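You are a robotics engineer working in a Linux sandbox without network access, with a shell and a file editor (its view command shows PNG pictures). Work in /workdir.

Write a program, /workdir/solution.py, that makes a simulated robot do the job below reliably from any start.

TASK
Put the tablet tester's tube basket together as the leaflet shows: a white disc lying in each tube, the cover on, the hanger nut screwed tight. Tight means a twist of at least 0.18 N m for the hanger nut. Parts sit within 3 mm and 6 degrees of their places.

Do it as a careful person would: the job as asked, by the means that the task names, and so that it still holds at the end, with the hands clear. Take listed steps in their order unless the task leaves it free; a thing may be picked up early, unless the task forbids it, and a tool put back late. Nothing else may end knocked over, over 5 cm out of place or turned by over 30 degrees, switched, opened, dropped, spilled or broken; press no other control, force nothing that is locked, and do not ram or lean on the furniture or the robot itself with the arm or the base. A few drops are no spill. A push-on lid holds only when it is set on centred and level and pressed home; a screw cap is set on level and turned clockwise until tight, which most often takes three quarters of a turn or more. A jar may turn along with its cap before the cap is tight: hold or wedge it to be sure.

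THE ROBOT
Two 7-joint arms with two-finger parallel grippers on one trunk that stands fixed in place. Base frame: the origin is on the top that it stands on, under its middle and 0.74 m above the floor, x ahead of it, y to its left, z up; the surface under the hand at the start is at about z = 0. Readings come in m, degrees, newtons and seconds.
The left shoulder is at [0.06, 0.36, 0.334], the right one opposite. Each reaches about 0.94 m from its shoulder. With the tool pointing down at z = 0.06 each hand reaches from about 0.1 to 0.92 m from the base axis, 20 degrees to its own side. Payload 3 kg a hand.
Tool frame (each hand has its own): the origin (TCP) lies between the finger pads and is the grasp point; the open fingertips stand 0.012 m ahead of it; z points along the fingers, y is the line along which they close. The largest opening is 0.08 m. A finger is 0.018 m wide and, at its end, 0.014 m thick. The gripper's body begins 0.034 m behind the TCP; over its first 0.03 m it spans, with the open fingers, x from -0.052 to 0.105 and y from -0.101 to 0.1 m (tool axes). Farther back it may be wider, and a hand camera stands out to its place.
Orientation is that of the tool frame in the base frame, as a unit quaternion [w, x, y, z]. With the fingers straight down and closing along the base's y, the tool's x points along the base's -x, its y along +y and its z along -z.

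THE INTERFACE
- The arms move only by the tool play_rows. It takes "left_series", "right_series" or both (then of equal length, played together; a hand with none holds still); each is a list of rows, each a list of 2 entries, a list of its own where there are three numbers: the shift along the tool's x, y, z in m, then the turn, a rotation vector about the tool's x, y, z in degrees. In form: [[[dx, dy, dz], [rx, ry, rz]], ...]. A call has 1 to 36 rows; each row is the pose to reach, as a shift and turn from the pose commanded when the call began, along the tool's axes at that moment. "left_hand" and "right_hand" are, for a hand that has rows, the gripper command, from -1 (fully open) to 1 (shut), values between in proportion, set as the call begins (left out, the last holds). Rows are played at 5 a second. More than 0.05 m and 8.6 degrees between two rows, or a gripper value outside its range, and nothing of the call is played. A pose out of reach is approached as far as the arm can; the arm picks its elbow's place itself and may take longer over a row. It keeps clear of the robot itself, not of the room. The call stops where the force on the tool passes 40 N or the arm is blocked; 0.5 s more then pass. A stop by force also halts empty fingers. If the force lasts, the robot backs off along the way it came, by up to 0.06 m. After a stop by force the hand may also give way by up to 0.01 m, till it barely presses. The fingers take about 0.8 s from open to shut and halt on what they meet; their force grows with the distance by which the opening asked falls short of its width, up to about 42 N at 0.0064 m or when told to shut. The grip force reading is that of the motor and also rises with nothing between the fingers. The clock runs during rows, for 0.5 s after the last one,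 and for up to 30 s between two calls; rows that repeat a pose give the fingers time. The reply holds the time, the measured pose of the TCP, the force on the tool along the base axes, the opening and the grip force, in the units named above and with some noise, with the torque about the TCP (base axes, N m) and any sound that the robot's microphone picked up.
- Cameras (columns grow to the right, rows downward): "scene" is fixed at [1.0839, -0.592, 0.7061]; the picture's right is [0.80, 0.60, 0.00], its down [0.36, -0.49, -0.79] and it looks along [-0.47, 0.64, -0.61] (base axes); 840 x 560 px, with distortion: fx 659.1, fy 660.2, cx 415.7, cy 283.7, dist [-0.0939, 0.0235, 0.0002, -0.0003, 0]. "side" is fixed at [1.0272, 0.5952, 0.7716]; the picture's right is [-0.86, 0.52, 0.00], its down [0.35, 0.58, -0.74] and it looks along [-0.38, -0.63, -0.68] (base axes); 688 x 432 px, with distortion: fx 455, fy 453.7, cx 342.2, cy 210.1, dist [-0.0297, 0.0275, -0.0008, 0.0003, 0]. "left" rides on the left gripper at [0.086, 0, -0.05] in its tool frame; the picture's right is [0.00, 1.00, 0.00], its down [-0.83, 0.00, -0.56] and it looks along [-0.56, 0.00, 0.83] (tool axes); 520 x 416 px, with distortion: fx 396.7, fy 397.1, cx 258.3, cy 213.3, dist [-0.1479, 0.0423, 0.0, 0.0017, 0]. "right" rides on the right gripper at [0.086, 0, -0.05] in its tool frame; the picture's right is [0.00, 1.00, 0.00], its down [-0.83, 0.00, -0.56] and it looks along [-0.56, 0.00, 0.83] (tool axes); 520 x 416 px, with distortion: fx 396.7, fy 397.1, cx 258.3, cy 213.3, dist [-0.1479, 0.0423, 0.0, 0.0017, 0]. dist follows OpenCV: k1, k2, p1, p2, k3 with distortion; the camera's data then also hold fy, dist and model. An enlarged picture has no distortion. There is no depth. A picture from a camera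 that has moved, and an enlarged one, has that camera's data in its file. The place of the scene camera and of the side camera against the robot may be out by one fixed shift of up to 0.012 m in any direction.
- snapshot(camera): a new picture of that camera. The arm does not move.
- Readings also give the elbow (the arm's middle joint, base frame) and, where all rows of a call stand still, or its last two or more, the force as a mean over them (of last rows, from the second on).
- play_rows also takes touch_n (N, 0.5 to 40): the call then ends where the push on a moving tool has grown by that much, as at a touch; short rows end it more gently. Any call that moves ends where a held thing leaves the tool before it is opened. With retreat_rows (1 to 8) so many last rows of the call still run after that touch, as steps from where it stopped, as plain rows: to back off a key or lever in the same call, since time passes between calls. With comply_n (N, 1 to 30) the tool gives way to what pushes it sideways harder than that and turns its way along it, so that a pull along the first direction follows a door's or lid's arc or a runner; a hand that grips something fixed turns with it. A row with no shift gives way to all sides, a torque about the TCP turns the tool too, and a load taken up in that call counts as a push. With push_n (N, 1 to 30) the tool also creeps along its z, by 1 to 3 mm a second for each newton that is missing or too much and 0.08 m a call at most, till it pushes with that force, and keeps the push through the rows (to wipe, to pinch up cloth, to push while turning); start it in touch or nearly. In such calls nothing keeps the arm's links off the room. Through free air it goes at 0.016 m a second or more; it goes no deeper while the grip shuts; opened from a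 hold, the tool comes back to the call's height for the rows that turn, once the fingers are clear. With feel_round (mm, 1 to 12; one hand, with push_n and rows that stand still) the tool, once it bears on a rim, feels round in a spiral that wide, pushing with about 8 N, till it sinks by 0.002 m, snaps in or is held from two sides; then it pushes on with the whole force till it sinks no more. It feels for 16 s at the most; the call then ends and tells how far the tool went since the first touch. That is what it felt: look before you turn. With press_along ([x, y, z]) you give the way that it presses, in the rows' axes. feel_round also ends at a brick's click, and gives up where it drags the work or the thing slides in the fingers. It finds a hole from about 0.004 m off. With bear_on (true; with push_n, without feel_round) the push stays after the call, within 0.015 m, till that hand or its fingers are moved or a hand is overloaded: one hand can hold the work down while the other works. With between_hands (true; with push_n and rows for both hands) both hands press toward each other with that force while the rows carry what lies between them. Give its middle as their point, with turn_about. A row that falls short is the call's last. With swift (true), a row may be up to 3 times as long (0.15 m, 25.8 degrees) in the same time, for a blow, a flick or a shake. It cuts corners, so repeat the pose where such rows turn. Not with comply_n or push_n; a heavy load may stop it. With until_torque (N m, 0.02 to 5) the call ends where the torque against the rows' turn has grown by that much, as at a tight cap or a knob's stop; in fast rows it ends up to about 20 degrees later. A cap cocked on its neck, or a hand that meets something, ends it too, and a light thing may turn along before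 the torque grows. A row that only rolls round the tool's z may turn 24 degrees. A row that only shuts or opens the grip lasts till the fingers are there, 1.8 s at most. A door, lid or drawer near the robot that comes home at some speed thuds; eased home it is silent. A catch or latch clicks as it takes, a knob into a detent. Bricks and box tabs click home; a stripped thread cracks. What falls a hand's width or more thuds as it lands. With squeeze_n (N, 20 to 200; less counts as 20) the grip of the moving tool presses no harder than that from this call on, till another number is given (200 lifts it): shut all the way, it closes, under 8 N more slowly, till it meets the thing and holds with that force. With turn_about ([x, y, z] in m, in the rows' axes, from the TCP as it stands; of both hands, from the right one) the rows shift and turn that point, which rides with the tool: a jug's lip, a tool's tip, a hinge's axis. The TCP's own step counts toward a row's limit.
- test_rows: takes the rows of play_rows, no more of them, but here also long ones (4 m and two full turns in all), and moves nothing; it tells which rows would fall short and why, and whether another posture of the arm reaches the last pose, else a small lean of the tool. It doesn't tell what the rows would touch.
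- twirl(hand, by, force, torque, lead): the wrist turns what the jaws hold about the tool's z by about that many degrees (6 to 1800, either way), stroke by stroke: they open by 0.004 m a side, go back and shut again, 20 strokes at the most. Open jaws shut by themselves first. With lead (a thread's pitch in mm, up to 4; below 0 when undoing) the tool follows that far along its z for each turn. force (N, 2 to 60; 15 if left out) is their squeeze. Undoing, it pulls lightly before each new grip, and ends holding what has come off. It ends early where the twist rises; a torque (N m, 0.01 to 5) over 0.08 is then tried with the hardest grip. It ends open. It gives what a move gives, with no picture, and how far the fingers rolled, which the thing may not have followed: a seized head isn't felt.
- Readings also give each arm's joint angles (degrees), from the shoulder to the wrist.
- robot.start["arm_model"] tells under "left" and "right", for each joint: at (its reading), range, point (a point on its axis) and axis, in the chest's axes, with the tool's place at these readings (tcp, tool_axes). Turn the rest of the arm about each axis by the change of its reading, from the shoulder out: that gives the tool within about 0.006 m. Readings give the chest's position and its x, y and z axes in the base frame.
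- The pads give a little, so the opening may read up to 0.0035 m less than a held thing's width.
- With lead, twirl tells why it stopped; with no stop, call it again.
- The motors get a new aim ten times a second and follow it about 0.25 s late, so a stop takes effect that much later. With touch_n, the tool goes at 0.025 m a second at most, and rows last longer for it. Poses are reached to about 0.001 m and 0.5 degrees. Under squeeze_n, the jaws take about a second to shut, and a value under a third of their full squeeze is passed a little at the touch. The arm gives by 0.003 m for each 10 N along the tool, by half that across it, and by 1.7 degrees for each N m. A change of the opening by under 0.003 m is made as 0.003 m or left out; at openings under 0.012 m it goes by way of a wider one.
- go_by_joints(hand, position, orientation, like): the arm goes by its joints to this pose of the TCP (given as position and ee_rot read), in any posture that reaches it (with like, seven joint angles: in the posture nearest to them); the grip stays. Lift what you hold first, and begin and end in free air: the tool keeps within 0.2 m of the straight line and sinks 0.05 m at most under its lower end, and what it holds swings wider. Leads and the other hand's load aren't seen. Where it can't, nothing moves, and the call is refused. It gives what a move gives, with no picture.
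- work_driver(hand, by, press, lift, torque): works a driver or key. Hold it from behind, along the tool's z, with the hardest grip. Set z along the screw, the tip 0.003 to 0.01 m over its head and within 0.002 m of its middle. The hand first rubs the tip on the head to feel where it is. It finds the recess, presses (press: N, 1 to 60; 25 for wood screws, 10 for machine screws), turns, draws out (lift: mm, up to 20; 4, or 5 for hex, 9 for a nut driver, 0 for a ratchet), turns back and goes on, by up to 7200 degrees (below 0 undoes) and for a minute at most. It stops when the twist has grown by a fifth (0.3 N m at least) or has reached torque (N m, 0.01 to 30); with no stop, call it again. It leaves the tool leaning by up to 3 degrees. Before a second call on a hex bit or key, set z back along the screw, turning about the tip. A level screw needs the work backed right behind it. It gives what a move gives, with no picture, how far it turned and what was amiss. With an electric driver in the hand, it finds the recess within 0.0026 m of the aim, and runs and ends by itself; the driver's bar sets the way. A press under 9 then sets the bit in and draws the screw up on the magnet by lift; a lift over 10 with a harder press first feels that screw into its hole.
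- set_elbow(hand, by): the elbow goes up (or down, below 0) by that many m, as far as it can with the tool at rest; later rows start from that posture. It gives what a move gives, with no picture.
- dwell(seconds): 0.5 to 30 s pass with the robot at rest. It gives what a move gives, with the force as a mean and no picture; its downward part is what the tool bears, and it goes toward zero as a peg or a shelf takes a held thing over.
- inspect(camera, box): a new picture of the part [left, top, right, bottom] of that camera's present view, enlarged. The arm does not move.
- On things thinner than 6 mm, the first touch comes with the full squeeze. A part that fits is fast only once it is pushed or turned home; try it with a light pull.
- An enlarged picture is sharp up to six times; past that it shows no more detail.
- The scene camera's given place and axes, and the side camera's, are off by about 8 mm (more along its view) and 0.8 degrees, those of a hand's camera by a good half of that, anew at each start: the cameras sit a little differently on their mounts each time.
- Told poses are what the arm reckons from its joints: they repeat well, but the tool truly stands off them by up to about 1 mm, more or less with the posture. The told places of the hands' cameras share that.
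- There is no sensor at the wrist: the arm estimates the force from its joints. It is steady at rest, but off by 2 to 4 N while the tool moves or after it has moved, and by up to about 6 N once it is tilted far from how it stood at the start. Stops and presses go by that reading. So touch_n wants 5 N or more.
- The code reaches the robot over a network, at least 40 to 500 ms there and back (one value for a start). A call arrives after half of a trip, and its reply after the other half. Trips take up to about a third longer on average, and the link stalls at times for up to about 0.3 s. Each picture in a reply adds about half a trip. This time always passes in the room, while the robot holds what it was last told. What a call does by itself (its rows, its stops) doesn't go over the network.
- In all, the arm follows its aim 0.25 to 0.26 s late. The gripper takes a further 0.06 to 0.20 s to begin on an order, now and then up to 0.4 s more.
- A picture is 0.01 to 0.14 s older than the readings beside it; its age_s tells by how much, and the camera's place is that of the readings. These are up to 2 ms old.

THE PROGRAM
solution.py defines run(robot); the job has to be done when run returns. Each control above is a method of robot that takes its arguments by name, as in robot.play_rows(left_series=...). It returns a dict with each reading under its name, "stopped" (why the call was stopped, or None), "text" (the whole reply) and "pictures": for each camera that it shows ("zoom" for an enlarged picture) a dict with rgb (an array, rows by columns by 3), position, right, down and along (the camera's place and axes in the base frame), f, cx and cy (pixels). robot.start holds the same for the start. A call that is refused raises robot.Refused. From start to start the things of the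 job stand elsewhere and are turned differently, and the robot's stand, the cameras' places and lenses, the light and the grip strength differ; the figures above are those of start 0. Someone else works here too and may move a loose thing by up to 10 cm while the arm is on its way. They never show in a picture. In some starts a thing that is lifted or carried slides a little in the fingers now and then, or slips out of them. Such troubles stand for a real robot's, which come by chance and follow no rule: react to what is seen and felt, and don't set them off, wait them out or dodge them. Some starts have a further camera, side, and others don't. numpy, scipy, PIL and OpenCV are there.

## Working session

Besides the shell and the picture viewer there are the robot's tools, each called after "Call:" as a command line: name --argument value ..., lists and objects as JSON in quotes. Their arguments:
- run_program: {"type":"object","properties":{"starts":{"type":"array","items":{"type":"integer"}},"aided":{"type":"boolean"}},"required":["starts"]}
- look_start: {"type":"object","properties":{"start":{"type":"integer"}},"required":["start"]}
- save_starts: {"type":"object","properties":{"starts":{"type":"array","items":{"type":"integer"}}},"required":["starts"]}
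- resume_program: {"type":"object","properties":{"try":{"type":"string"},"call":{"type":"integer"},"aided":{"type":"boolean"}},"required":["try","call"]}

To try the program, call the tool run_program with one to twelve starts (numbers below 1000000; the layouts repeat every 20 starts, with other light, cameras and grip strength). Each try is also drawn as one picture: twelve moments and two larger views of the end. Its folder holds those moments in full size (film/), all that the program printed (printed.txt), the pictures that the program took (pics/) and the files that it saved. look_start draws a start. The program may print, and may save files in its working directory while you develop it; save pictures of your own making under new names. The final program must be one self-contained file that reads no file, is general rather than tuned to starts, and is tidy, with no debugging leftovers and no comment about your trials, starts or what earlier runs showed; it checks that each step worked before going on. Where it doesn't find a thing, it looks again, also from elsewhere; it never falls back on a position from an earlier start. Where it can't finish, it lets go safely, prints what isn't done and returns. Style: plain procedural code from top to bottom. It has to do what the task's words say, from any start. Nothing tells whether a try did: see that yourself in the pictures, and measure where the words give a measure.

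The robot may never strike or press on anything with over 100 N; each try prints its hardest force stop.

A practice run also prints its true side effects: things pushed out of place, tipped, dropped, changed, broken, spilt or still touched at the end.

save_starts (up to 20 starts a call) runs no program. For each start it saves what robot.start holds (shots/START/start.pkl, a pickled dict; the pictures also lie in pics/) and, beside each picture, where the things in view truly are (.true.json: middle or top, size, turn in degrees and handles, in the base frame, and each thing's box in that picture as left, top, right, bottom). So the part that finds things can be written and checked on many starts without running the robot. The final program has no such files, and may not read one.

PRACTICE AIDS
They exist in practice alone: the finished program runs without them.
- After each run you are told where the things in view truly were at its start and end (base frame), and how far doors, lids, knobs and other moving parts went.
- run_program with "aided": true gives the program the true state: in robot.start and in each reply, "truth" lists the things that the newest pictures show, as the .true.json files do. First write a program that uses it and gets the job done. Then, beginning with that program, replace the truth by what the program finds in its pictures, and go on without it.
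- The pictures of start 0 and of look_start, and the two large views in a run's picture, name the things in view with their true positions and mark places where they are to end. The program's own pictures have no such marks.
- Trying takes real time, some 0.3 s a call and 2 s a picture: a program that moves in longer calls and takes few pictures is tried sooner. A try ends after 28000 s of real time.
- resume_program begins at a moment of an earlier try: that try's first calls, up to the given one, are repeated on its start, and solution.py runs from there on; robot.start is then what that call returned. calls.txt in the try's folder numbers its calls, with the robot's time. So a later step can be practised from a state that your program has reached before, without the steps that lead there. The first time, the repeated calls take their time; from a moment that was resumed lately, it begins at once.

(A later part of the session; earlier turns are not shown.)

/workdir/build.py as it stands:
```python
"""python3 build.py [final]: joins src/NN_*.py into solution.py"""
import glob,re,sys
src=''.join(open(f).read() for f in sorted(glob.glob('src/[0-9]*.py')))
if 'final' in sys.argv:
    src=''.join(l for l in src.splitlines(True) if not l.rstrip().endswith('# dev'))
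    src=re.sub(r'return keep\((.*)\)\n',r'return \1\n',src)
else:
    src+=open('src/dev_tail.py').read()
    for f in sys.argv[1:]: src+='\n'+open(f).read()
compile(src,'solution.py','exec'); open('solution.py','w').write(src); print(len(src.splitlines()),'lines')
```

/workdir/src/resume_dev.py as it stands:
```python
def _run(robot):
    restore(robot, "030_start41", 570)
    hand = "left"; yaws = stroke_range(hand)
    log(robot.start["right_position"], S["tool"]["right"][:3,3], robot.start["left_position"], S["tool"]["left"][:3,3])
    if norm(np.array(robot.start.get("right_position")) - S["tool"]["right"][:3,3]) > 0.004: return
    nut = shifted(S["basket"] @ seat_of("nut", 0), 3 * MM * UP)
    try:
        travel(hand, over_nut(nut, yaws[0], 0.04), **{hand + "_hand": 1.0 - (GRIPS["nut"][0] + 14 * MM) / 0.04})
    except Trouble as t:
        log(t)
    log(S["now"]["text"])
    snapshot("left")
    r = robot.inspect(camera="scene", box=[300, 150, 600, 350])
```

Call:
run_program --starts '[70,71,72,73,74,75,76,77,78,79]'

```text
start 70: the program ran to its end; ended at 1174 s after 598 calls; force stops 0; side effects: none; picture: runs/035_start70/film.png
truly, at the start (base frame, m): basket base middle [0.665, -0.076, 0.063], turned 77.0 degrees; basket spacer middle [0.679, 0.014, 0.027], turned -59.0 degrees; basket guide plate middle [0.675, 0.106, 0.019], turned -29.0 degrees; basket tube middle [0.575, -0.379, 0.048], turned 105.0 degrees; basket disc middle [0.567, 0.145, 0.014], turned -25.0 degrees; basket tube middle [0.474, -0.285, 0.048], turned 177.0 degrees; basket disc middle [0.592, 0.34, 0.014], turned 59.0 degrees; basket tube middle [0.501, -0.223, 0.048], turned -120.0 degrees; basket disc middle [0.533, 0.347, 0.014], turned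 64.0 degrees; basket tube middle [0.58, -0.299, 0.048], turned 82.0 degrees; basket disc middle [0.469, 0.291, 0.014], turned -97.0 degrees; basket tube middle [0.715, -0.237, 0.048], turned 98.0 degrees; basket disc middle [0.591, 0.209, 0.014], turned -33.0 degrees; basket tube middle [0.591, -0.173, 0.048], turned 118.0 degrees; basket disc middle [0.463, 0.162, 0.014], turned -150.0 degrees; basket cover middle [0.712, 0.317, 0.016], turned 117.0 degrees
truly, at the end (base frame, m): basket base middle [0.649, -0.11, 0.063], turned 73.0 degrees; basket spacer middle [0.649, -0.111, 0.04], turned -35.0 degrees; basket guide plate middle [0.649, -0.111, 0.068], turned -47.0 degrees; basket tube middle [0.67, -0.134, 0.054], turned 58.0 degrees; basket disc middle [0.679, -0.104, 0.02], turned -57.0 degrees; basket tube middle [0.64, -0.14, 0.054], turned -169.0 degrees; basket disc middle [0.628, -0.087, 0.02], turned 41.0 degrees; basket tube middle [0.619, -0.118, 0.054], turned -78.0 degrees; basket disc middle [0.67, -0.133, 0.02], turned 46.0 degrees; basket tube middle [0.658, -0.081, 0.054], turned 66.0 degrees; basket disc middle [0.64, -0.14, 0.02], turned -128.0 degrees; basket tube middle [0.68, -0.104, 0.054], turned 81.0 degrees; basket disc middle [0.619, -0.118, 0.02], turned -36.0 degrees; basket tube middle [0.628, -0.088, 0.054], turned 86.0 degrees; basket disc middle [0.658, -0.081, 0.02], turned -169.0 degrees; basket cover middle [0.649, -0.11, 0.1], turned 96.0 degrees
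At the spacer: the basket is not where it was.
The basket is together and its nut is tight.

start 71: the program ran to its end; ended at 1205 s after 567 calls; force stops 0; side effects: none; picture: runs/035_start71/film.png
truly, at the start (base frame, m): basket base middle [0.595, 0.034, 0.063], turned 171.0 degrees; basket spacer middle [0.508, -0.006, 0.027], turned 32.0 degrees; basket guide plate middle [0.612, 0.155, 0.019], turned 87.0 degrees; basket tube middle [0.67, -0.317, 0.048], turned -3.0 degrees; basket disc middle [0.494, 0.085, 0.014], turned 106.0 degrees; basket tube middle [0.438, -0.106, 0.048], turned -105.0 degrees; basket disc middle [0.697, 0.428, 0.005], turned 135.0 degrees; basket tube middle [0.422, -0.027, 0.048], turned 7.0 degrees; basket disc middle [0.411, 0.285, 0.014], turned 135.0 degrees; basket tube middle [0.554, -0.344, 0.048], turned 155.0 degrees; basket disc middle [0.656, 0.336, 0.014], turned 121.0 degrees; basket tube middle [0.528, -0.137, 0.048], turned 31.0 degrees; basket disc middle [0.49, 0.384, 0.014], turned 160.0 degrees; basket tube middle [0.55, -0.225, 0.048], turned -16.0 degrees; basket disc middle [0.407, 0.343, 0.014], turned -37.0 degrees; basket cover middle [0.401, 0.186, 0.016], turned -77.0 degrees
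truly, at the end (base frame, m): basket base middle [0.605, 0.026, 0.063], turned 143.0 degrees; basket spacer middle [0.605, 0.027, 0.04], turned -50.0 degrees; basket guide plate middle [0.605, 0.026, 0.068], turned 23.0 degrees; basket tube middle [0.601, -0.005, 0.054], turned 20.0 degrees; basket disc middle [0.629, 0.007, 0.02], turned 76.0 degrees; basket tube middle [0.63, 0.007, 0.054], turned -157.0 degrees; basket disc middle [0.601, -0.005, 0.02], turned 118.0 degrees; basket tube middle [0.577, 0.014, 0.054], turned 15.0 degrees; basket disc middle [0.577, 0.013, 0.02], turned 110.0 degrees; basket tube middle [0.609, 0.057, 0.054], turned 179.0 degrees; basket disc middle [0.58, 0.044, 0.02], turned 114.0 degrees; basket tube middle [0.58, 0.045, 0.054], turned -21.0 degrees; basket disc middle [0.609, 0.057, 0.02], turned 139.0 degrees; basket tube middle [0.634, 0.038, 0.054], turned -23.0 degrees; basket disc middle [0.634, 0.038, 0.02], turned -57.0 degrees; basket cover middle [0.605, 0.026, 0.1], turned -114.0 degrees
The basket is together and its nut is tight.

start 72: the program ran to its end; ended at 1021 s after 572 calls; force stops 0; side effects: none; picture: runs/035_start72/film.png
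truly, at the start (base frame, m): basket base middle [0.565, 0.025, 0.063], turned 90.0 degrees; basket spacer middle [0.689, 0.011, 0.027], turned 24.0 degrees; basket guide plate middle [0.688, 0.143, 0.019], turned 92.0 degrees; basket tube middle [0.493, -0.298, 0.048], turned -113.0 degrees; basket disc middle [0.478, 0.15, 0.014], turned -12.0 degrees; basket tube middle [0.587, -0.198, 0.048], turned 90.0 degrees; basket disc middle [0.605, 0.113, 0.014], turned 117.0 degrees; basket tube middle [0.493, -0.199, 0.048], turned 55.0 degrees; basket disc middle [0.439, -0.027, 0.01], turned -2.0 degrees; basket tube middle [0.574, -0.334, 0.048], turned -102.0 degrees; basket disc middle [0.743, 0.321, 0.005], turned -168.0 degrees; basket tube middle [0.721, -0.078, 0.048], turned -179.0 degrees; basket disc middle [0.54, 0.411, 0.01], turned -166.0 degrees; basket tube middle [0.707, -0.201, 0.048], turned -54.0 degrees; basket disc middle [0.685, 0.307, 0.014], turned 165.0 degrees; basket cover middle [0.453, 0.275, 0.016], turned 50.0 degrees
truly, at the end (base frame, m): basket base middle [0.575, 0.02, 0.063], turned 60.0 degrees; basket spacer middle [0.575, 0.019, 0.04], turned -7.0 degrees; basket guide plate middle [0.575, 0.019, 0.068], turned 59.0 degrees; basket tube middle [0.544, 0.02, 0.054], turned -98.0 degrees; basket disc middle [0.56, 0.046, 0.02], turned -43.0 degrees; basket tube middle [0.56, 0.046, 0.054], turned 60.0 degrees; basket disc middle [0.544, 0.02, 0.02], turned 64.0 degrees; basket tube middle [0.591, 0.046, 0.054], turned 25.0 degrees; basket disc middle [0.59, 0.046, 0.02], turned -168.0 degrees; basket tube middle [0.56, -0.007, 0.054], turned -14.0 degrees; basket disc middle [0.59, -0.008, 0.02], turned 147.0 degrees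; basket tube middle [0.606, 0.019, 0.054], turned 135.0 degrees; basket disc middle [0.606, 0.019, 0.02], turned 67.0 degrees; basket tube middle [0.59, -0.008, 0.054], turned -115.0 degrees; basket disc middle [0.559, -0.007, 0.02], turned 139.0 degrees; basket cover middle [0.575, 0.019, 0.1], turned 20.0 degrees
The basket is together and its nut is tight.

start 73: the program ran to its end; ended at 1395 s after 729 calls; force stops 0; side effects: none; picture: runs/035_start73/film.png
truly, at the start (base frame, m): basket base middle [0.604, -0.049, 0.063], turned 83.0 degrees; basket spacer middle [0.513, -0.112, 0.027], turned 149.0 degrees; basket guide plate middle [0.579, 0.102, 0.019], turned 93.0 degrees; basket tube middle [0.654, -0.382, 0.048], turned 64.0 degrees; basket disc middle [0.43, 0.005, 0.014], turned -172.0 degrees; basket tube middle [0.438, -0.27, 0.048], turned -125.0 degrees; basket disc middle [0.651, 0.311, 0.014], turned -136.0 degrees; basket tube middle [0.646, -0.27, 0.048], turned -112.0 degrees; basket disc middle [0.575, 0.176, 0.014], turned -161.0 degrees; basket tube middle [0.475, -0.353, 0.048], turned 126.0 degrees; basket disc middle [0.437, 0.264, 0.014], turned 74.0 degrees; basket tube middle [0.357, -0.135, 0.02], turned 80.0 degrees; basket disc middle [0.654, 0.18, 0.014], turned -108.0 degrees; basket tube middle [0.411, -0.044, 0.048], turned 127.0 degrees; basket disc middle [0.583, 0.293, 0.014], turned 75.0 degrees; basket cover middle [0.435, 0.113, 0.016], turned -37.0 degrees
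truly, at the end (base frame, m): basket base middle [0.604, -0.049, 0.063], turned 83.0 degrees; basket spacer middle [0.605, -0.049, 0.04], turned 148.0 degrees; basket guide plate middle [0.604, -0.049, 0.068], turned 82.0 degrees; basket tube middle [0.6, -0.08, 0.054], turned 176.0 degrees; basket disc middle [0.43, 0.002, 0.014], turned -171.0 degrees; basket tube middle [0.579, -0.03, 0.054], turned -131.0 degrees; basket disc middle [0.651, 0.311, 0.014], turned -136.0 degrees; basket tube middle [0.576, -0.061, 0.054], turned -143.0 degrees; basket disc middle [0.575, 0.176, 0.014], turned -161.0 degrees; basket tube middle [0.608, -0.019, 0.054], turned 133.0 degrees; basket disc middle [0.437, 0.264, 0.014], turned 74.0 degrees; basket tube middle [0.357, -0.135, 0.02], turned 80.0 degrees; basket disc middle [0.654, 0.18, 0.014], turned -108.0 degrees; basket tube middle [0.629, -0.068, 0.054], turned 89.0 degrees; basket disc middle [0.583, 0.293, 0.014], turned 75.0 degrees; basket cover middle [0.435, 0.113, 0.016], turned -37.0 degrees
At the plate: the right arm was stopped on its way.
At the tube: the right arm was stopped on its way.
At the tube: the tube is not where it was seen.
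At the tube: no tube is to be found.
At the tube: no tube is to be found.
At the tube: no tube is to be found.
At the tube: no tube is to be found.
At the tube: no tube is to be found.
Not done: tube, disc, disc, disc, disc, disc, disc, cover, nut, tightening the nut.

start 74: the program ran to its end; ended at 1649 s after 665 calls; force stops 0; side effects: none; picture: runs/035_start74/film.png
truly, at the start (base frame, m): basket base middle [0.496, -0.03, 0.063], turned -102.0 degrees; basket spacer middle [0.603, -0.094, 0.027], turned -54.0 degrees; basket guide plate middle [0.722, 0.345, 0.019], turned 27.0 degrees; basket tube middle [0.554, -0.363, 0.048], turned -30.0 degrees; basket disc middle [0.696, -0.039, 0.014], turned 25.0 degrees; basket tube middle [0.668, -0.272, 0.048], turned 135.0 degrees; basket disc middle [0.566, 0.319, 0.014], turned -163.0 degrees; basket tube middle [0.449, -0.275, 0.048], turned 74.0 degrees; basket disc middle [0.712, 0.098, 0.014], turned 103.0 degrees; basket tube middle [0.491, -0.394, 0.048], turned 21.0 degrees; basket disc middle [0.558, 0.081, 0.014], turned -67.0 degrees; basket tube middle [0.458, -0.204, 0.048], turned 171.0 degrees; basket disc middle [0.732, 0.16, 0.01], turned -91.0 degrees; basket tube middle [0.703, -0.091, 0.048], turned -118.0 degrees; basket disc middle [0.501, 0.273, 0.014], turned 0.0 degrees; basket cover middle [0.44, 0.098, 0.015], turned -5.0 degrees
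truly, at the end (base frame, m): basket base middle [0.491, -0.022, 0.063], turned -97.0 degrees; basket spacer middle [0.492, -0.022, 0.04], turned -19.0 degrees; basket guide plate middle [0.491, -0.022, 0.068], turned 22.0 degrees; basket tube middle [0.495, 0.009, 0.054], turned -8.0 degrees; basket disc middle [0.488, -0.053, 0.02], turned 33.0 degrees; basket tube middle [0.463, -0.034, 0.054], turned 173.0 degrees; basket disc middle [0.466, -0.003, 0.02], turned -158.0 degrees; basket tube middle [0.467, -0.003, 0.054], turned 53.0 degrees; basket disc middle [0.495, 0.009, 0.02], turned 96.0 degrees; basket tube middle [0.516, -0.041, 0.054], turned 29.0 degrees; basket disc middle [0.462, -0.034, 0.02], turned -60.0 degrees; basket tube middle [0.52, -0.01, 0.054], turned 164.0 degrees; basket disc middle [0.517, -0.041, 0.02], turned 129.0 degrees; basket tube middle [0.488, -0.053, 0.054], turned -111.0 degrees; basket disc middle [0.52, -0.01, 0.02], turned -11.0 degrees; basket cover middle [0.492, -0.022, 0.1], turned 63.0 degrees
At the plate: the nut is no longer where it was.
The basket is together and its nut is tight.

start 75: the program ran to its end; ended at 1609 s after 709 calls; force stops 0; side effects: none; picture: runs/035_start75/film.png
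truly, at the start (base frame, m): basket base middle [0.512, -0.101, 0.063], turned -86.0 degrees; basket spacer middle [0.496, -0.176, 0.027], turned -92.0 degrees; basket guide plate middle [0.578, 0.13, 0.019], turned -39.0 degrees; basket tube middle [0.634, -0.389, 0.048], turned 140.0 degrees; basket disc middle [0.662, 0.254, 0.014], turned -29.0 degrees; basket tube middle [0.423, -0.225, 0.048], turned -105.0 degrees; basket disc middle [0.678, 0.137, 0.01], turned -99.0 degrees; basket tube middle [0.482, 0.037, 0.048], turned 65.0 degrees; basket disc middle [0.624, -0.005, 0.014], turned -4.0 degrees; basket tube middle [0.353, -0.391, 0.012], turned -86.0 degrees; basket disc middle [0.603, 0.288, 0.014], turned 158.0 degrees; basket tube middle [0.52, -0.281, 0.048], turned 107.0 degrees; basket disc middle [0.651, 0.293, 0.014], turned 99.0 degrees; basket tube middle [0.547, -0.326, 0.048], turned 17.0 degrees; basket disc middle [0.394, -0.021, 0.014], turned 151.0 degrees; basket cover middle [0.402, 0.146, 0.016], turned 21.0 degrees
truly, at the end (base frame, m): basket base middle [0.506, -0.092, 0.063], turned -107.0 degrees; basket spacer middle [0.506, -0.092, 0.04], turned -113.0 degrees; basket guide plate middle [0.506, -0.092, 0.068], turned -107.0 degrees; basket tube middle [0.498, -0.122, 0.054], turned -122.0 degrees; basket disc middle [0.515, -0.062, 0.02], turned -50.0 degrees; basket tube middle [0.477, -0.1, 0.054], turned -96.0 degrees; basket disc middle [0.528, -0.115, 0.02], turned -140.0 degrees; basket tube middle [0.485, -0.07, 0.054], turned -41.0 degrees; basket disc middle [0.485, -0.07, 0.02], turned -5.0 degrees; basket tube middle [0.528, -0.115, 0.054], turned 42.0 degrees; basket disc middle [0.537, -0.085, 0.02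], turned 114.0 degrees; basket tube middle [0.536, -0.085, 0.054], turned 105.0 degrees; basket disc middle [0.498, -0.122, 0.02], turned 72.0 degrees; basket tube middle [0.515, -0.063, 0.054], turned 30.0 degrees; basket disc middle [0.476, -0.1, 0.02], turned 106.0 degrees; basket cover middle [0.506, -0.092, 0.1], turned 5.0 degrees
At the plate: the nut is no longer where it was.
At the plate: the right arm was stopped on its way.
The basket is together and its nut is tight.

start 76: the program ran to its end; ended at 1470 s after 773 calls; force stops 0; side effects: none; picture: runs/035_start76/film.png
truly, at the start (base frame, m): basket base middle [0.486, 0.032, 0.063], turned 10.0 degrees; basket spacer middle [0.637, -0.094, 0.027], turned -94.0 degrees; basket guide plate middle [0.672, 0.016, 0.019], turned 97.0 degrees; basket tube middle [0.446, -0.273, 0.048], turned -29.0 degrees; basket disc middle [0.62, 0.362, 0.014], turned -71.0 degrees; basket tube middle [0.441, -0.143, 0.048], turned -56.0 degrees; basket disc middle [0.551, 0.298, 0.014], turned -73.0 degrees; basket tube middle [0.646, -0.183, 0.048], turned 158.0 degrees; basket disc middle [0.67, 0.228, 0.014], turned 116.0 degrees; basket tube middle [0.536, -0.305, 0.048], turned 25.0 degrees; basket disc middle [0.436, 0.371, 0.014], turned 24.0 degrees; basket tube middle [0.525, -0.188, 0.048], turned -55.0 degrees; basket disc middle [0.568, 0.105, 0.014], turned 171.0 degrees; basket tube middle [0.406, -0.06, 0.048], turned 128.0 degrees; basket disc middle [0.69, 0.348, 0.01], turned 94.0 degrees; basket cover middle [0.414, 0.232, 0.016], turned 142.0 degrees
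truly, at the end (base frame, m): basket base middle [0.49, 0.034, 0.063], turned 3.0 degrees; basket spacer middle [0.49, 0.034, 0.04], turned -95.0 degrees; basket guide plate middle [0.49, 0.034, 0.068], turned 123.0 degrees; basket tube middle [0.476, 0.006, 0.054], turned 49.0 degrees; basket disc middle [0.521, 0.036, 0.02], turned -98.0 degrees; basket tube middle [0.521, 0.036, 0.054], turned -85.0 degrees; basket disc middle [0.476, 0.006, 0.02], turned -114.0 degrees; basket tube middle [0.507, 0.008, 0.054], turned 151.0 degrees; basket disc middle [0.504, 0.062, 0.02], turned 60.0 degrees; basket tube middle [0.473, 0.06, 0.054], turned -16.0 degrees; basket disc middle [0.473, 0.06, 0.02], turned 7.0 degrees; basket tube middle [0.504, 0.062, 0.054], turned 13.0 degrees; basket disc middle [0.459, 0.032, 0.02], turned 166.0 degrees; basket tube middle [0.459, 0.033, 0.054], turned 90.0 degrees; basket disc middle [0.507, 0.009, 0.02], turned -25.0 degrees; basket cover middle [0.49, 0.034, 0.1], turned 129.0 degrees
At the tube: the right arm was stopped on its way.
At the disc: the disc is no longer where it was.
The basket is together and its nut is tight.

start 77: the program ran to its end; ended at 1368 s after 710 calls; force stops 0; side effects: none; picture: runs/035_start77/film.png
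truly, at the start (base frame, m): basket base middle [0.565, -0.059, 0.063], turned -95.0 degrees; basket spacer middle [0.638, -0.061, 0.027], turned 87.0 degrees; basket guide plate middle [0.648, 0.043, 0.019], turned 84.0 degrees; basket tube middle [0.677, -0.439, 0.048], turned -42.0 degrees; basket disc middle [0.659, 0.212, 0.014], turned -174.0 degrees; basket tube middle [0.471, -0.291, 0.048], turned 180.0 degrees; basket disc middle [0.577, 0.263, 0.014], turned -85.0 degrees; basket tube middle [0.662, -0.265, 0.048], turned -36.0 degrees; basket disc middle [0.587, 0.2, 0.014], turned 30.0 degrees; basket tube middle [0.58, -0.405, 0.048], turned 128.0 degrees; basket disc middle [0.708, 0.2, 0.014], turned -19.0 degrees; basket tube middle [0.546, -0.269, 0.048], turned -151.0 degrees; basket disc middle [0.439, -0.02, 0.01], turned 13.0 degrees; basket tube middle [0.766, -0.101, 0.013], turned 78.0 degrees; basket disc middle [0.496, 0.167, 0.014], turned -153.0 degrees; basket cover middle [0.519, 0.057, 0.016], turned 84.0 degrees
truly, at the end (base frame, m): basket base middle [0.501, -0.091, 0.063], turned -109.0 degrees; basket spacer middle [0.501, -0.091, 0.04], turned -67.0 degrees; basket guide plate middle [0.501, -0.091, 0.068], turned 11.0 degrees; basket tube middle [0.491, -0.12, 0.054], turned -15.0 degrees; basket disc middle [0.532, -0.085, 0.02], turned 167.0 degrees; basket tube middle [0.481, -0.068, 0.054], turned 86.0 degrees; basket disc middle [0.522, -0.115, 0.02], turned -84.0 degrees; basket tube middle [0.511, -0.061, 0.054], turned 51.0 degrees; basket disc middle [0.481, -0.068, 0.02], turned -3.0 degrees; basket tube middle [0.532, -0.085, 0.054], turned 154.0 degrees; basket disc middle [0.491, -0.121, 0.02], turned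 -36.0 degrees; basket tube middle [0.471, -0.097, 0.054], turned -170.0 degrees; basket disc middle [0.511, -0.061, 0.02], turned -96.0 degrees; basket tube middle [0.522, -0.114, 0.054], turned 71.0 degrees; basket disc middle [0.471, -0.097, 0.02], turned -173.0 degrees; basket cover middle [0.501, -0.091, 0.1], turned 65.0 degrees
At the spacer: the basket is not where it was.
At the tube: the right arm was stopped on its way.
The basket is together and its nut is tight.

start 78: the program ran to its end; ended at 1757 s after 773 calls; force stops 0; side effects: none; picture: runs/035_start78/film.png
truly, at the start (base frame, m): basket base middle [0.589, 0.021, 0.063], turned 22.0 degrees; basket spacer middle [0.646, -0.066, 0.027], turned 89.0 degrees; basket guide plate middle [0.688, 0.193, 0.019], turned 160.0 degrees; basket tube middle [0.681, -0.408, 0.039], turned -76.0 degrees; basket disc middle [0.699, 0.339, 0.014], turned -89.0 degrees; basket tube middle [0.485, -0.143, 0.048], turned 82.0 degrees; basket disc middle [0.511, 0.308, 0.014], turned -96.0 degrees; basket tube middle [0.435, -0.156, 0.048], turned -63.0 degrees; basket disc middle [0.461, -0.004, 0.014], turned -123.0 degrees; basket tube middle [0.553, -0.303, 0.048], turned 119.0 degrees; basket disc middle [0.438, 0.312, 0.01], turned 40.0 degrees; basket tube middle [0.678, -0.119, 0.048], turned -78.0 degrees; basket disc middle [0.716, 0.071, 0.014], turned -129.0 degrees; basket tube middle [0.446, -0.08, 0.048], turned -16.0 degrees; basket disc middle [0.717, 0.28, 0.014], turned -12.0 degrees; basket cover middle [0.465, 0.19, 0.016], turned 97.0 degrees
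truly, at the end (base frame, m): basket base middle [0.602, 0.014, 0.063], turned 12.0 degrees; basket spacer middle [0.602, 0.014, 0.04], turned 72.0 degrees; basket guide plate middle [0.602, 0.014, 0.068], turned 132.0 degrees; basket tube middle [0.623, -0.009, 0.054], turned 20.0 degrees; basket disc middle [0.581, 0.037, 0.02], turned -136.0 degrees; basket tube middle [0.612, 0.043, 0.054], turned 80.0 degrees; basket disc middle [0.612, 0.042, 0.02], turned -128.0 degrees; basket tube middle [0.592, -0.016, 0.054], turned -81.0 degrees; basket disc middle [0.633, 0.02, 0.02], turned -141.0 degrees; basket tube middle [0.633, 0.02, 0.054], turned 101.0 degrees; basket disc middle [0.623, -0.009, 0.02], turned 8.0 degrees; basket tube middle [0.572, 0.007, 0.054], turned -67.0 degrees; basket disc middle [0.592, -0.016, 0.02], turned -178.0 degrees; basket tube middle [0.582, 0.037, 0.054], turned -64.0 degrees; basket disc middle [0.571, 0.007, 0.02], turned -29.0 degrees; basket cover middle [0.602, 0.013, 0.1], turned 79.0 degrees
At the plate: the right arm was stopped on its way.
At the tube: the right arm was stopped on its way.
At the disc: the disc is no longer where it was.
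The basket is together and its nut is tight.

start 79: the program ran to its end; ended at 1505 s after 728 calls; force stops 0; side effects: none; picture: runs/035_start79/film.png
truly, at the start (base frame, m): basket base middle [0.558, -0.026, 0.063], turned 92.0 degrees; basket spacer middle [0.629, -0.057, 0.027], turned -114.0 degrees; basket guide plate middle [0.62, 0.098, 0.019], turned 18.0 degrees; basket tube middle [0.681, -0.33, 0.048], turned 155.0 degrees; basket disc middle [0.559, 0.221, 0.014], turned 37.0 degrees; basket tube middle [0.491, -0.213, 0.048], turned -32.0 degrees; basket disc middle [0.683, 0.255, 0.014], turned 5.0 degrees; basket tube middle [0.497, -0.28, 0.048], turned -130.0 degrees; basket disc middle [0.694, 0.315, 0.014], turned -53.0 degrees; basket tube middle [0.584, -0.345, 0.048], turned -164.0 degrees; basket disc middle [0.463, -0.038, 0.014], turned 22.0 degrees; basket tube middle [0.556, -0.175, 0.048], turned 29.0 degrees; basket disc middle [0.703, 0.174, 0.014], turned 68.0 degrees; basket tube middle [0.45, -0.168, 0.048], turned -174.0 degrees; basket disc middle [0.465, 0.333, 0.014], turned -179.0 degrees; basket cover middle [0.473, 0.092, 0.016], turned 12.0 degrees
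truly, at the end (base frame, m): basket base middle [0.568, -0.095, 0.063], turned 84.0 degrees; basket spacer middle [0.568, -0.094, 0.04], turned 118.0 degrees; basket guide plate middle [0.568, -0.094, 0.068], turned -37.0 degrees; basket tube middle [0.54, -0.107, 0.054], turned -151.0 degrees; basket disc middle [0.544, -0.076, 0.02], turned -10.0 degrees; basket tube middle [0.565, -0.125, 0.054], turned -24.0 degrees; basket disc middle [0.593, -0.113, 0.02], turned -6.0 degrees; basket tube middle [0.571, -0.064, 0.054], turned -136.0 degrees; basket disc middle [0.54, -0.107, 0.02], turned -61.0 degrees; basket tube middle [0.597, -0.082, 0.054], turned -169.0 degrees; basket disc middle [0.565, -0.125, 0.02], turned 121.0 degrees; basket tube middle [0.593, -0.113, 0.054], turned -23.0 degrees; basket disc middle [0.596, -0.082, 0.02], turned 66.0 degrees; basket tube middle [0.543, -0.076, 0.054], turned 164.0 degrees; basket disc middle [0.572, -0.063, 0.02], turned 179.0 degrees; basket cover middle [0.568, -0.094, 0.1], turned 1.0 degrees
At the spacer: the basket is not where it was.
At the cover: the left arm was stopped on its way.
The basket is together and its nut is tight.
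```

```bash
cd /workdir && ls && wc -l src/* && tail -60 runs/035_start73/log.txt | cut -c1-220
```

```text
all_truth.txt
bench.py
build.py
cal.pkl
dat.py
dims.py
dry.py
dv.py
furn.pkl
furn.py
gr.py
heldset.py
layouts.pkl
lg.sh
mont.py
nuts.pkl
other.pkl
pics
rs.sh
runs
shots
sm.sh
solution.py
src
src_bak_0130
src_bak_0240
src_bak_0330
start0
t.py
t1.py
t10.py
t11.py
t12.py
t13.py
t14.py
t15.py
t17.py
t2.py
t3.py
t4.py
t5.py
t6.py
t7.py
t8.py
t9.py
tr.sh
v
vis.py
    99 src/00_head.py
    99 src/10_models.py
   227 src/20_fit.py
    36 src/30_calib.py
   329 src/35_detect.py
   263 src/40_arm.py
   102 src/50_look.py
   455 src/60_handle.py
   365 src/70_build.py
   201 src/90_run.py
    11 src/b1.txt
    58 src/dev_tail.py
    25 src/p2.py
    41 src/p3.py
    13 src/p4.py
    43 src/probe_lib.py
    13 src/resume_dev.py
  2380 total
1104.3 c587 v233 found disc 0.76 [582.18 292.48 8.73] 0.19 
1104.3 c587 v233 found disc 0.76 [429.91 1.33 9.15] 0.14 
1125.4 c592 v235 basket 0.63 change [-0.03 -0.19 -0.32 -0.00 -0.05 -0.23]
1125.4 c592 v235 check tube 5 0.18 [-0.18 -0.02 7.27 0.00 -0.01 0.00] 
1125.4 c592 v235 basket 0.62 change [-0.29 0.34 -0.24 0.07 -0.02 0.26]
1125.4 c592 v235 check tube 5 0.20 [-0.26 -0.04 15.72 0.00 -0.01 -0.00] 
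1125.4 c592 v235 TROUBLE no tube is to be found
1125.4 c592 v235 CHECKPOINT 592 fitted 7
1167.0 c621 v247 find basket [[0.70 [603.77 -50.28 8.63]]]
1181.2 c626 v249 basket again [0.65 0.60] [604.48 -48.44 8.47] 82.29
1181.2 c626 v249 pegs 6
1181.2 c626 v249 found cover 0.90 [434.12 112.41 9.17] 0.65 
1181.2 c626 v249 found nut 0.63 [309.88 69.48 16.98] 110.77 
1181.2 c626 v249 found disc 0.85 [653.26 179.66 8.91] 0.03 
1181.2 c626 v249 found disc 0.84 [650.29 310.43 8.79] 0.05 
1181.2 c626 v249 found disc 0.82 [436.26 262.72 8.75] 0.04 
1181.2 c626 v249 found disc 0.80 [430.12 0.94 9.13] 0.21 
1181.2 c626 v249 found disc 0.77 [582.19 292.39 8.92] 0.18 
1181.2 c626 v249 found disc 0.73 [574.46 174.82 8.66] 0.04 
1233.0 c651 v261 pegs 6
1233.0 c651 v261 found cover 0.88 [434.05 112.29 9.25] 0.63 
1233.0 c651 v261 found nut 0.60 [309.82 69.32 17.14] 110.68 
1233.0 c651 v261 found disc 0.85 [650.42 310.59 8.98] 0.17 
1233.0 c651 v261 found disc 0.81 [436.27 262.61 8.60] 0.08 
1233.0 c651 v261 found disc 0.81 [653.33 179.56 8.42] 0.10 
1233.0 c651 v261 found disc 0.76 [574.48 174.79 8.89] 0.16 
1233.0 c651 v261 found disc 0.74 [582.09 292.36 9.06] 0.26 
1233.0 c651 v261 found disc 0.74 [430.08 0.98 9.46] 0.11 
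1253.9 c656 v263 basket 0.64 change [-0.01 -0.18 -0.50 -0.00 -0.04 -0.17]
1253.9 c656 v263 check tube 5 0.16 [-0.12 0.06 7.49 -0.00 -0.00 -0.00] 
1253.9 c656 v263 basket 0.64 change [-0.32 0.17 0.08 0.06 -0.02 0.24]
1253.9 c656 v263 check tube 5 0.20 [0.07 -0.01 0.22 0.00 0.00 0.00] 
1253.9 c656 v263 TROUBLE no tube is to be found
1253.9 c656 v263 CHECKPOINT 656 fitted 7
1295.8 c685 v275 find basket [[0.68 [604.48 -48.90 8.28]]]
1310.2 c690 v277 basket again [0.66 0.60] [604.40 -48.46 7.83] 82.35
1310.2 c690 v277 pegs 6
1310.2 c690 v277 found cover 0.94 [434.17 112.45 9.41] 0.61 
1310.2 c690 v277 found nut 0.72 [309.92 68.88 17.23] 110.98 
1310.2 c690 v277 found disc 0.88 [650.43 310.61 8.65] 0.22 
1310.2 c690 v277 found disc 0.85 [653.18 179.59 9.19] 0.07 
1310.2 c690 v277 found disc 0.84 [582.35 292.52 8.79] 0.25 
1310.2 c690 v277 found disc 0.84 [430.18 1.29 9.17] 0.12 
1310.2 c690 v277 found disc 0.84 [436.25 262.67 8.98] 0.12 
1310.2 c690 v277 found disc 0.81 [574.71 175.03 8.92] 0.02 
1361.0 c715 v289 pegs 6
1361.0 c715 v289 found cover 0.95 [434.15 112.48 9.09] 0.48 
1361.0 c715 v289 found nut 0.61 [309.75 69.42 16.91] 111.06 
1361.0 c715 v289 found disc 0.91 [653.29 179.57 8.94] 0.17 
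1361.0 c715 v289 found disc 0.87 [650.46 310.65 8.54] 0.27 
1361.0 c715 v289 found disc 0.85 [574.62 175.02 8.77] 0.13 
1361.0 c715 v289 found disc 0.82 [436.33 262.76 8.88] 0.15 
1361.0 c715 v289 found disc 0.82 [429.89 1.18 9.23] 0.12 
1361.0 c715 v289 found disc 0.79 [582.29 292.48 8.50] 0.14 
1380.4 c720 v291 basket 0.65 change [-0.01 0.01 0.05 0.01 -0.07 -0.22]
1380.4 c720 v291 check tube 5 0.17 [-0.07 -0.08 3.71 0.00 -0.00 0.00] 
1380.4 c720 v291 basket 0.64 change [-0.45 0.20 0.29 0.06 -0.04 0.21]
1380.4 c720 v291 check tube 5 0.19 [-0.10 0.04 4.06 -0.00 -0.00 -0.00] 
1380.4 c720 v291 TROUBLE no tube is to be found
1394.7 c729 v291 cpu 230.43
```

```bash
cd /workdir && ls runs/035_start73 && head -80 runs/035_start73/log.txt | cut -c1-240; cat sm.sh lg.sh tr.sh rs.sh
```

```text
calls.txt
data.pkl
film
film.png
log.txt
pics
printed.txt
solution.py
   0.0 c0 v-1 CHECKPOINT 0 fitted 0
  38.5 c26 v11 find basket [[0.22 [604.74 -46.53 10.19]] [-0.30 [576.53 103.17 8.60]]]
  63.4 c37 v16 calibrate right [0.87 0.72] [604.54 -48.32 9.51] 82.43 [0.57 1.71 4.08 0.39 -0.29 -0.17]
  94.9 c49 v21 calibrate left [0.88 0.71] [604.06 -49.53 7.82] 82.51 [-1.07 0.76 -0.65 -0.35 -0.15 -0.30]
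  94.9 c49 v21 pegs 6
  94.9 c49 v21 found plate 0.84 [579.08 100.84 8.20] 0.18 
  94.9 c49 v21 found cover 0.72 [434.07 112.29 8.27] 0.49 
  94.9 c49 v21 found nut 0.58 [466.39 -22.30 21.97] 90.18 
  94.9 c49 v21 found tube 0.94 [475.58 -353.52 9.14] 0.17 
  94.9 c49 v21 found tube 0.86 [438.48 -270.06 8.89] 0.07 
  94.9 c49 v21 found tube 0.85 [646.67 -269.77 8.93] 0.20 
  94.9 c49 v21 found tube 0.75 [411.34 -43.59 9.26] 0.49 
  94.9 c49 v21 found tube 0.72 [654.93 -381.82 8.88] 0.14 
  94.9 c49 v21 found tube 0.37 [652.13 -292.50 8.96] 0.26 
  94.9 c49 v21 found spacer 0.68 [512.58 -112.61 9.05] 1.10 
  94.9 c49 v21 found disc 0.83 [650.48 310.55 8.29] 0.12 
  94.9 c49 v21 found disc 0.83 [436.12 262.77 8.20] 0.15 
  94.9 c49 v21 found disc 0.81 [582.24 292.46 8.06] 0.17 
  94.9 c49 v21 found disc 0.79 [574.47 174.73 8.07] 0.31 
  94.9 c49 v21 found disc 0.76 [429.48 4.46 9.57] 0.30 
  94.9 c49 v21 found disc 0.64 [653.39 179.79 8.87] 0.31 
 138.4 c74 v33 pegs 6
 138.4 c74 v33 found plate 0.88 [579.01 100.95 9.08] 0.25 
 138.4 c74 v33 found cover 0.91 [434.11 112.32 8.61] 0.49 
 138.4 c74 v33 found nut 0.56 [477.73 -15.03 25.54] 110.74 
 138.4 c74 v33 found tube 0.92 [438.39 -270.02 8.66] 0.13 
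 138.4 c74 v33 found tube 0.92 [475.55 -353.52 8.73] 0.11 
 138.4 c74 v33 found tube 0.86 [646.39 -269.78 8.72] 0.35 
 138.4 c74 v33 found tube 0.79 [410.64 -43.47 9.61] 0.55 
 138.4 c74 v33 found tube 0.71 [655.10 -381.61 8.61] 0.13 
 138.4 c74 v33 found tube 0.39 [317.92 -135.14 13.10] 89.28 
 138.4 c74 v33 found spacer 0.72 [512.59 -112.54 9.01] 1.13 
 138.4 c74 v33 found disc 0.85 [650.48 310.42 8.88] 0.07 
 138.4 c74 v33 found disc 0.84 [436.31 262.87 8.52] 0.19 
 138.4 c74 v33 found disc 0.81 [653.30 179.63 8.84] 0.02 
 138.4 c74 v33 found disc 0.79 [582.12 292.46 8.45] 0.16 
 138.4 c74 v33 found disc 0.77 [574.53 174.94 8.87] 0.19 
 138.4 c74 v33 found disc 0.62 [429.36 4.33 9.46] 0.14 
 156.6 c78 v35 measure right spacer 0.87 [513.39 -111.34 8.98] tilt 0.00 moved [0.45 1.17 -0.03] 
 161.1 c80 v36 take right spacer 0.82 shift [-0.31 -0.42 0.04] angles [30.00 0.00 -0.00] open 30.00
 164.5 c82 v36 gripped 14.40 25.30 in hand [-0.03 -0.00 35.87] [-0.00 0.00 -1.00]
 170.2 c85 v37 held spacer 0.96 change [0.16 0.19 -0.17 -0.16 0.12 0.00]
 170.2 c85 v37 basket 0.81 change [0.54 1.32 0.06 -0.02 -0.02 -0.09]
 170.2 c85 v37 aim spacer 0 115.00 miss [-0.80 -1.44 0.13 0.09 0.09 0.06] yaw 37.42
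 171.6 c87 v38 held spacer 0.95 change [0.15 0.19 -0.16 -0.16 0.14 0.00]
 171.6 c87 v38 basket 0.80 change [-0.29 0.06 -0.04 -0.02 -0.02 -0.01]
 171.6 c87 v38 aim spacer 0 115.00 miss [-0.29 0.49 -0.15 0.08 0.11 0.07] yaw 37.41
 174.5 c90 v39 held spacer 0.95 change [0.12 0.17 -0.16 -0.17 0.12 0.00]
 174.5 c90 v39 basket 0.81 change [0.23 -0.08 0.20 -0.01 -0.02 0.02]
 174.5 c90 v39 aim spacer 0 99.00 miss [-0.31 0.01 0.56 0.10 0.10 0.06] yaw 37.43
 179.5 c92 v39 enter spacer 0 rise 29.50 short -0.14 [2.70 1.60 2.20]
 183.5 c96 v40 basket 0.89 change [0.22 -0.08 -0.23 0.00 -0.03 -0.01]
 183.5 c96 v40 check spacer 0 0.73 [0.13 -0.26 0.10 0.14 0.04 0.00] 
 183.5 c96 v40 CHECKPOINT 96 fitted 1
 192.0 c100 v42 measure right nut 0.96 [463.78 -18.64 21.78] tilt 90.74 moved [-2.36 3.39 -1.38] 
 192.0 c100 v42 stand aside right nut 39 way [10.67 50.74 0.00] in hand [-6.75 0.00 8.84] down [444.40 -198.73 25.07] [0.00 50.74 0.00]
 206.5 c103 v43 take right nut 0.95 shift [-0.23 0.03 -0.02] angles [211.57 -16.00 0.00] open 39.80
 210.3 c105 v43 gripped 24.80 25.20 in hand [-7.27 0.01 9.19] [0.96 -0.00 -0.26]
 211.8 c107 v43    reply play_rows heard: thud / stopped in row 28 (right hand): the held thing left the tool; the commanded pose is now the measured one
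 218.2 c107 v43 stopped right stopped in row 28 (right hand): the held thing left the tool; the commanded pose is now the measured one [0.30 1.80 0.40]
 218.2 c107 v43 MISS [14.30 100.53 118.72 35.66 -23.19 109.88] [14.60 6.20 21.70 138.50 -25.60 41.70 -57.80]
 218.2 c107 v43 TROUBLE the right arm was stopped on its way
 218.2 c107 v43 CHECKPOINT 107 fitted 1
 262.1 c137 v55 find basket [[-0.31 [579.09 101.21 8.88]] [0.28 [604.43 -48.44 9.36]]]
 277.2 c142 v57 basket again [0.91 0.75] [604.66 -48.14 8.77] 82.42
 277.2 c142 v57 pegs 6
 277.2 c142 v57 found plate 0.70 [578.97 100.92 9.79] 0.35 
 277.2 c142 v57 found cover 0.82 [434.17 112.43 9.62] 0.30 
 277.2 c142 v57 found nut 0.52 [309.51 69.65 16.99] 111.01 
 277.2 c142 v57 found tube 0.91 [438.37 -270.06 8.62] 0.04 
 277.2 c142 v57 found tube 0.90 [475.32 -353.90 8.83] 0.27 
 277.2 c142 v57 found tube 0.77 [646.34 -269.91 9.19] 0.34 
 277.2 c142 v57 found tube 0.75 [410.31 -45.05 9.53] 0.38 
 277.2 c142 v57 found tube 0.72 [654.82 -381.98 9.15] 0.54 
 277.2 c142 v57 found tube 0.33 [319.25 -134.01 13.15] 89.99 
 277.2 c142 v57 found disc 0.84 [436.30 262.75 9.01] 0.06 
 277.2 c142 v57 found disc 0.83 [582.23 292.50 8.89] 0.05 
 277.2 c142 v57 found disc 0.79 [574.58 174.88 8.67] 0.15 
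 277.2 c142 v57 found disc 0.79 [650.30 310.61 8.69] 0.21 
 277.2 c142 v57 found disc 0.68 [653.29 179.43 8.51] 0.15 
#!/bin/bash
# sm.sh RUNNUMBER: troubles of each start of a batch
for d in runs/$1_start*; do echo "== $d $(tail -1 $d/printed.txt | cut -c1-80) t=$(tail -1 $d/log.txt | cut -c1-6) $(tail -1 $d/log.txt | grep -o 'cpu.*')"; grep -E "TROUBLE|Error" $d/log.txt | cut -c8-110 | head -${2:-8}; done
#!/bin/bash
# lg.sh RUN pattern
grep -E "$2" runs/$1/log.txt | cut -c8-${3:-150}
#!/bin/bash
# tr.sh RUN K [lines] [width]: the log lines before the K-th TROUBLE
n=$(grep -n TROUBLE runs/$1/log.txt | sed -n "$2p" | cut -d: -f1)
head -$n runs/$1/log.txt | grep -vE " found | pegs|   reply|CHECKP" | tail -${3:-8} | cut -c8-${4:-190}
#!/bin/bash
# rs.sh RUN CALL [body file]: build a solution that resumes from a checkpoint
cat > src/resume_dev.py <<EOT
def _run(robot):
    restore(robot, "$1", $2)
$( [ -n "$3" ] && cat $3 || echo "    job()" )
EOT
python3 build.py src/resume_dev.py
```

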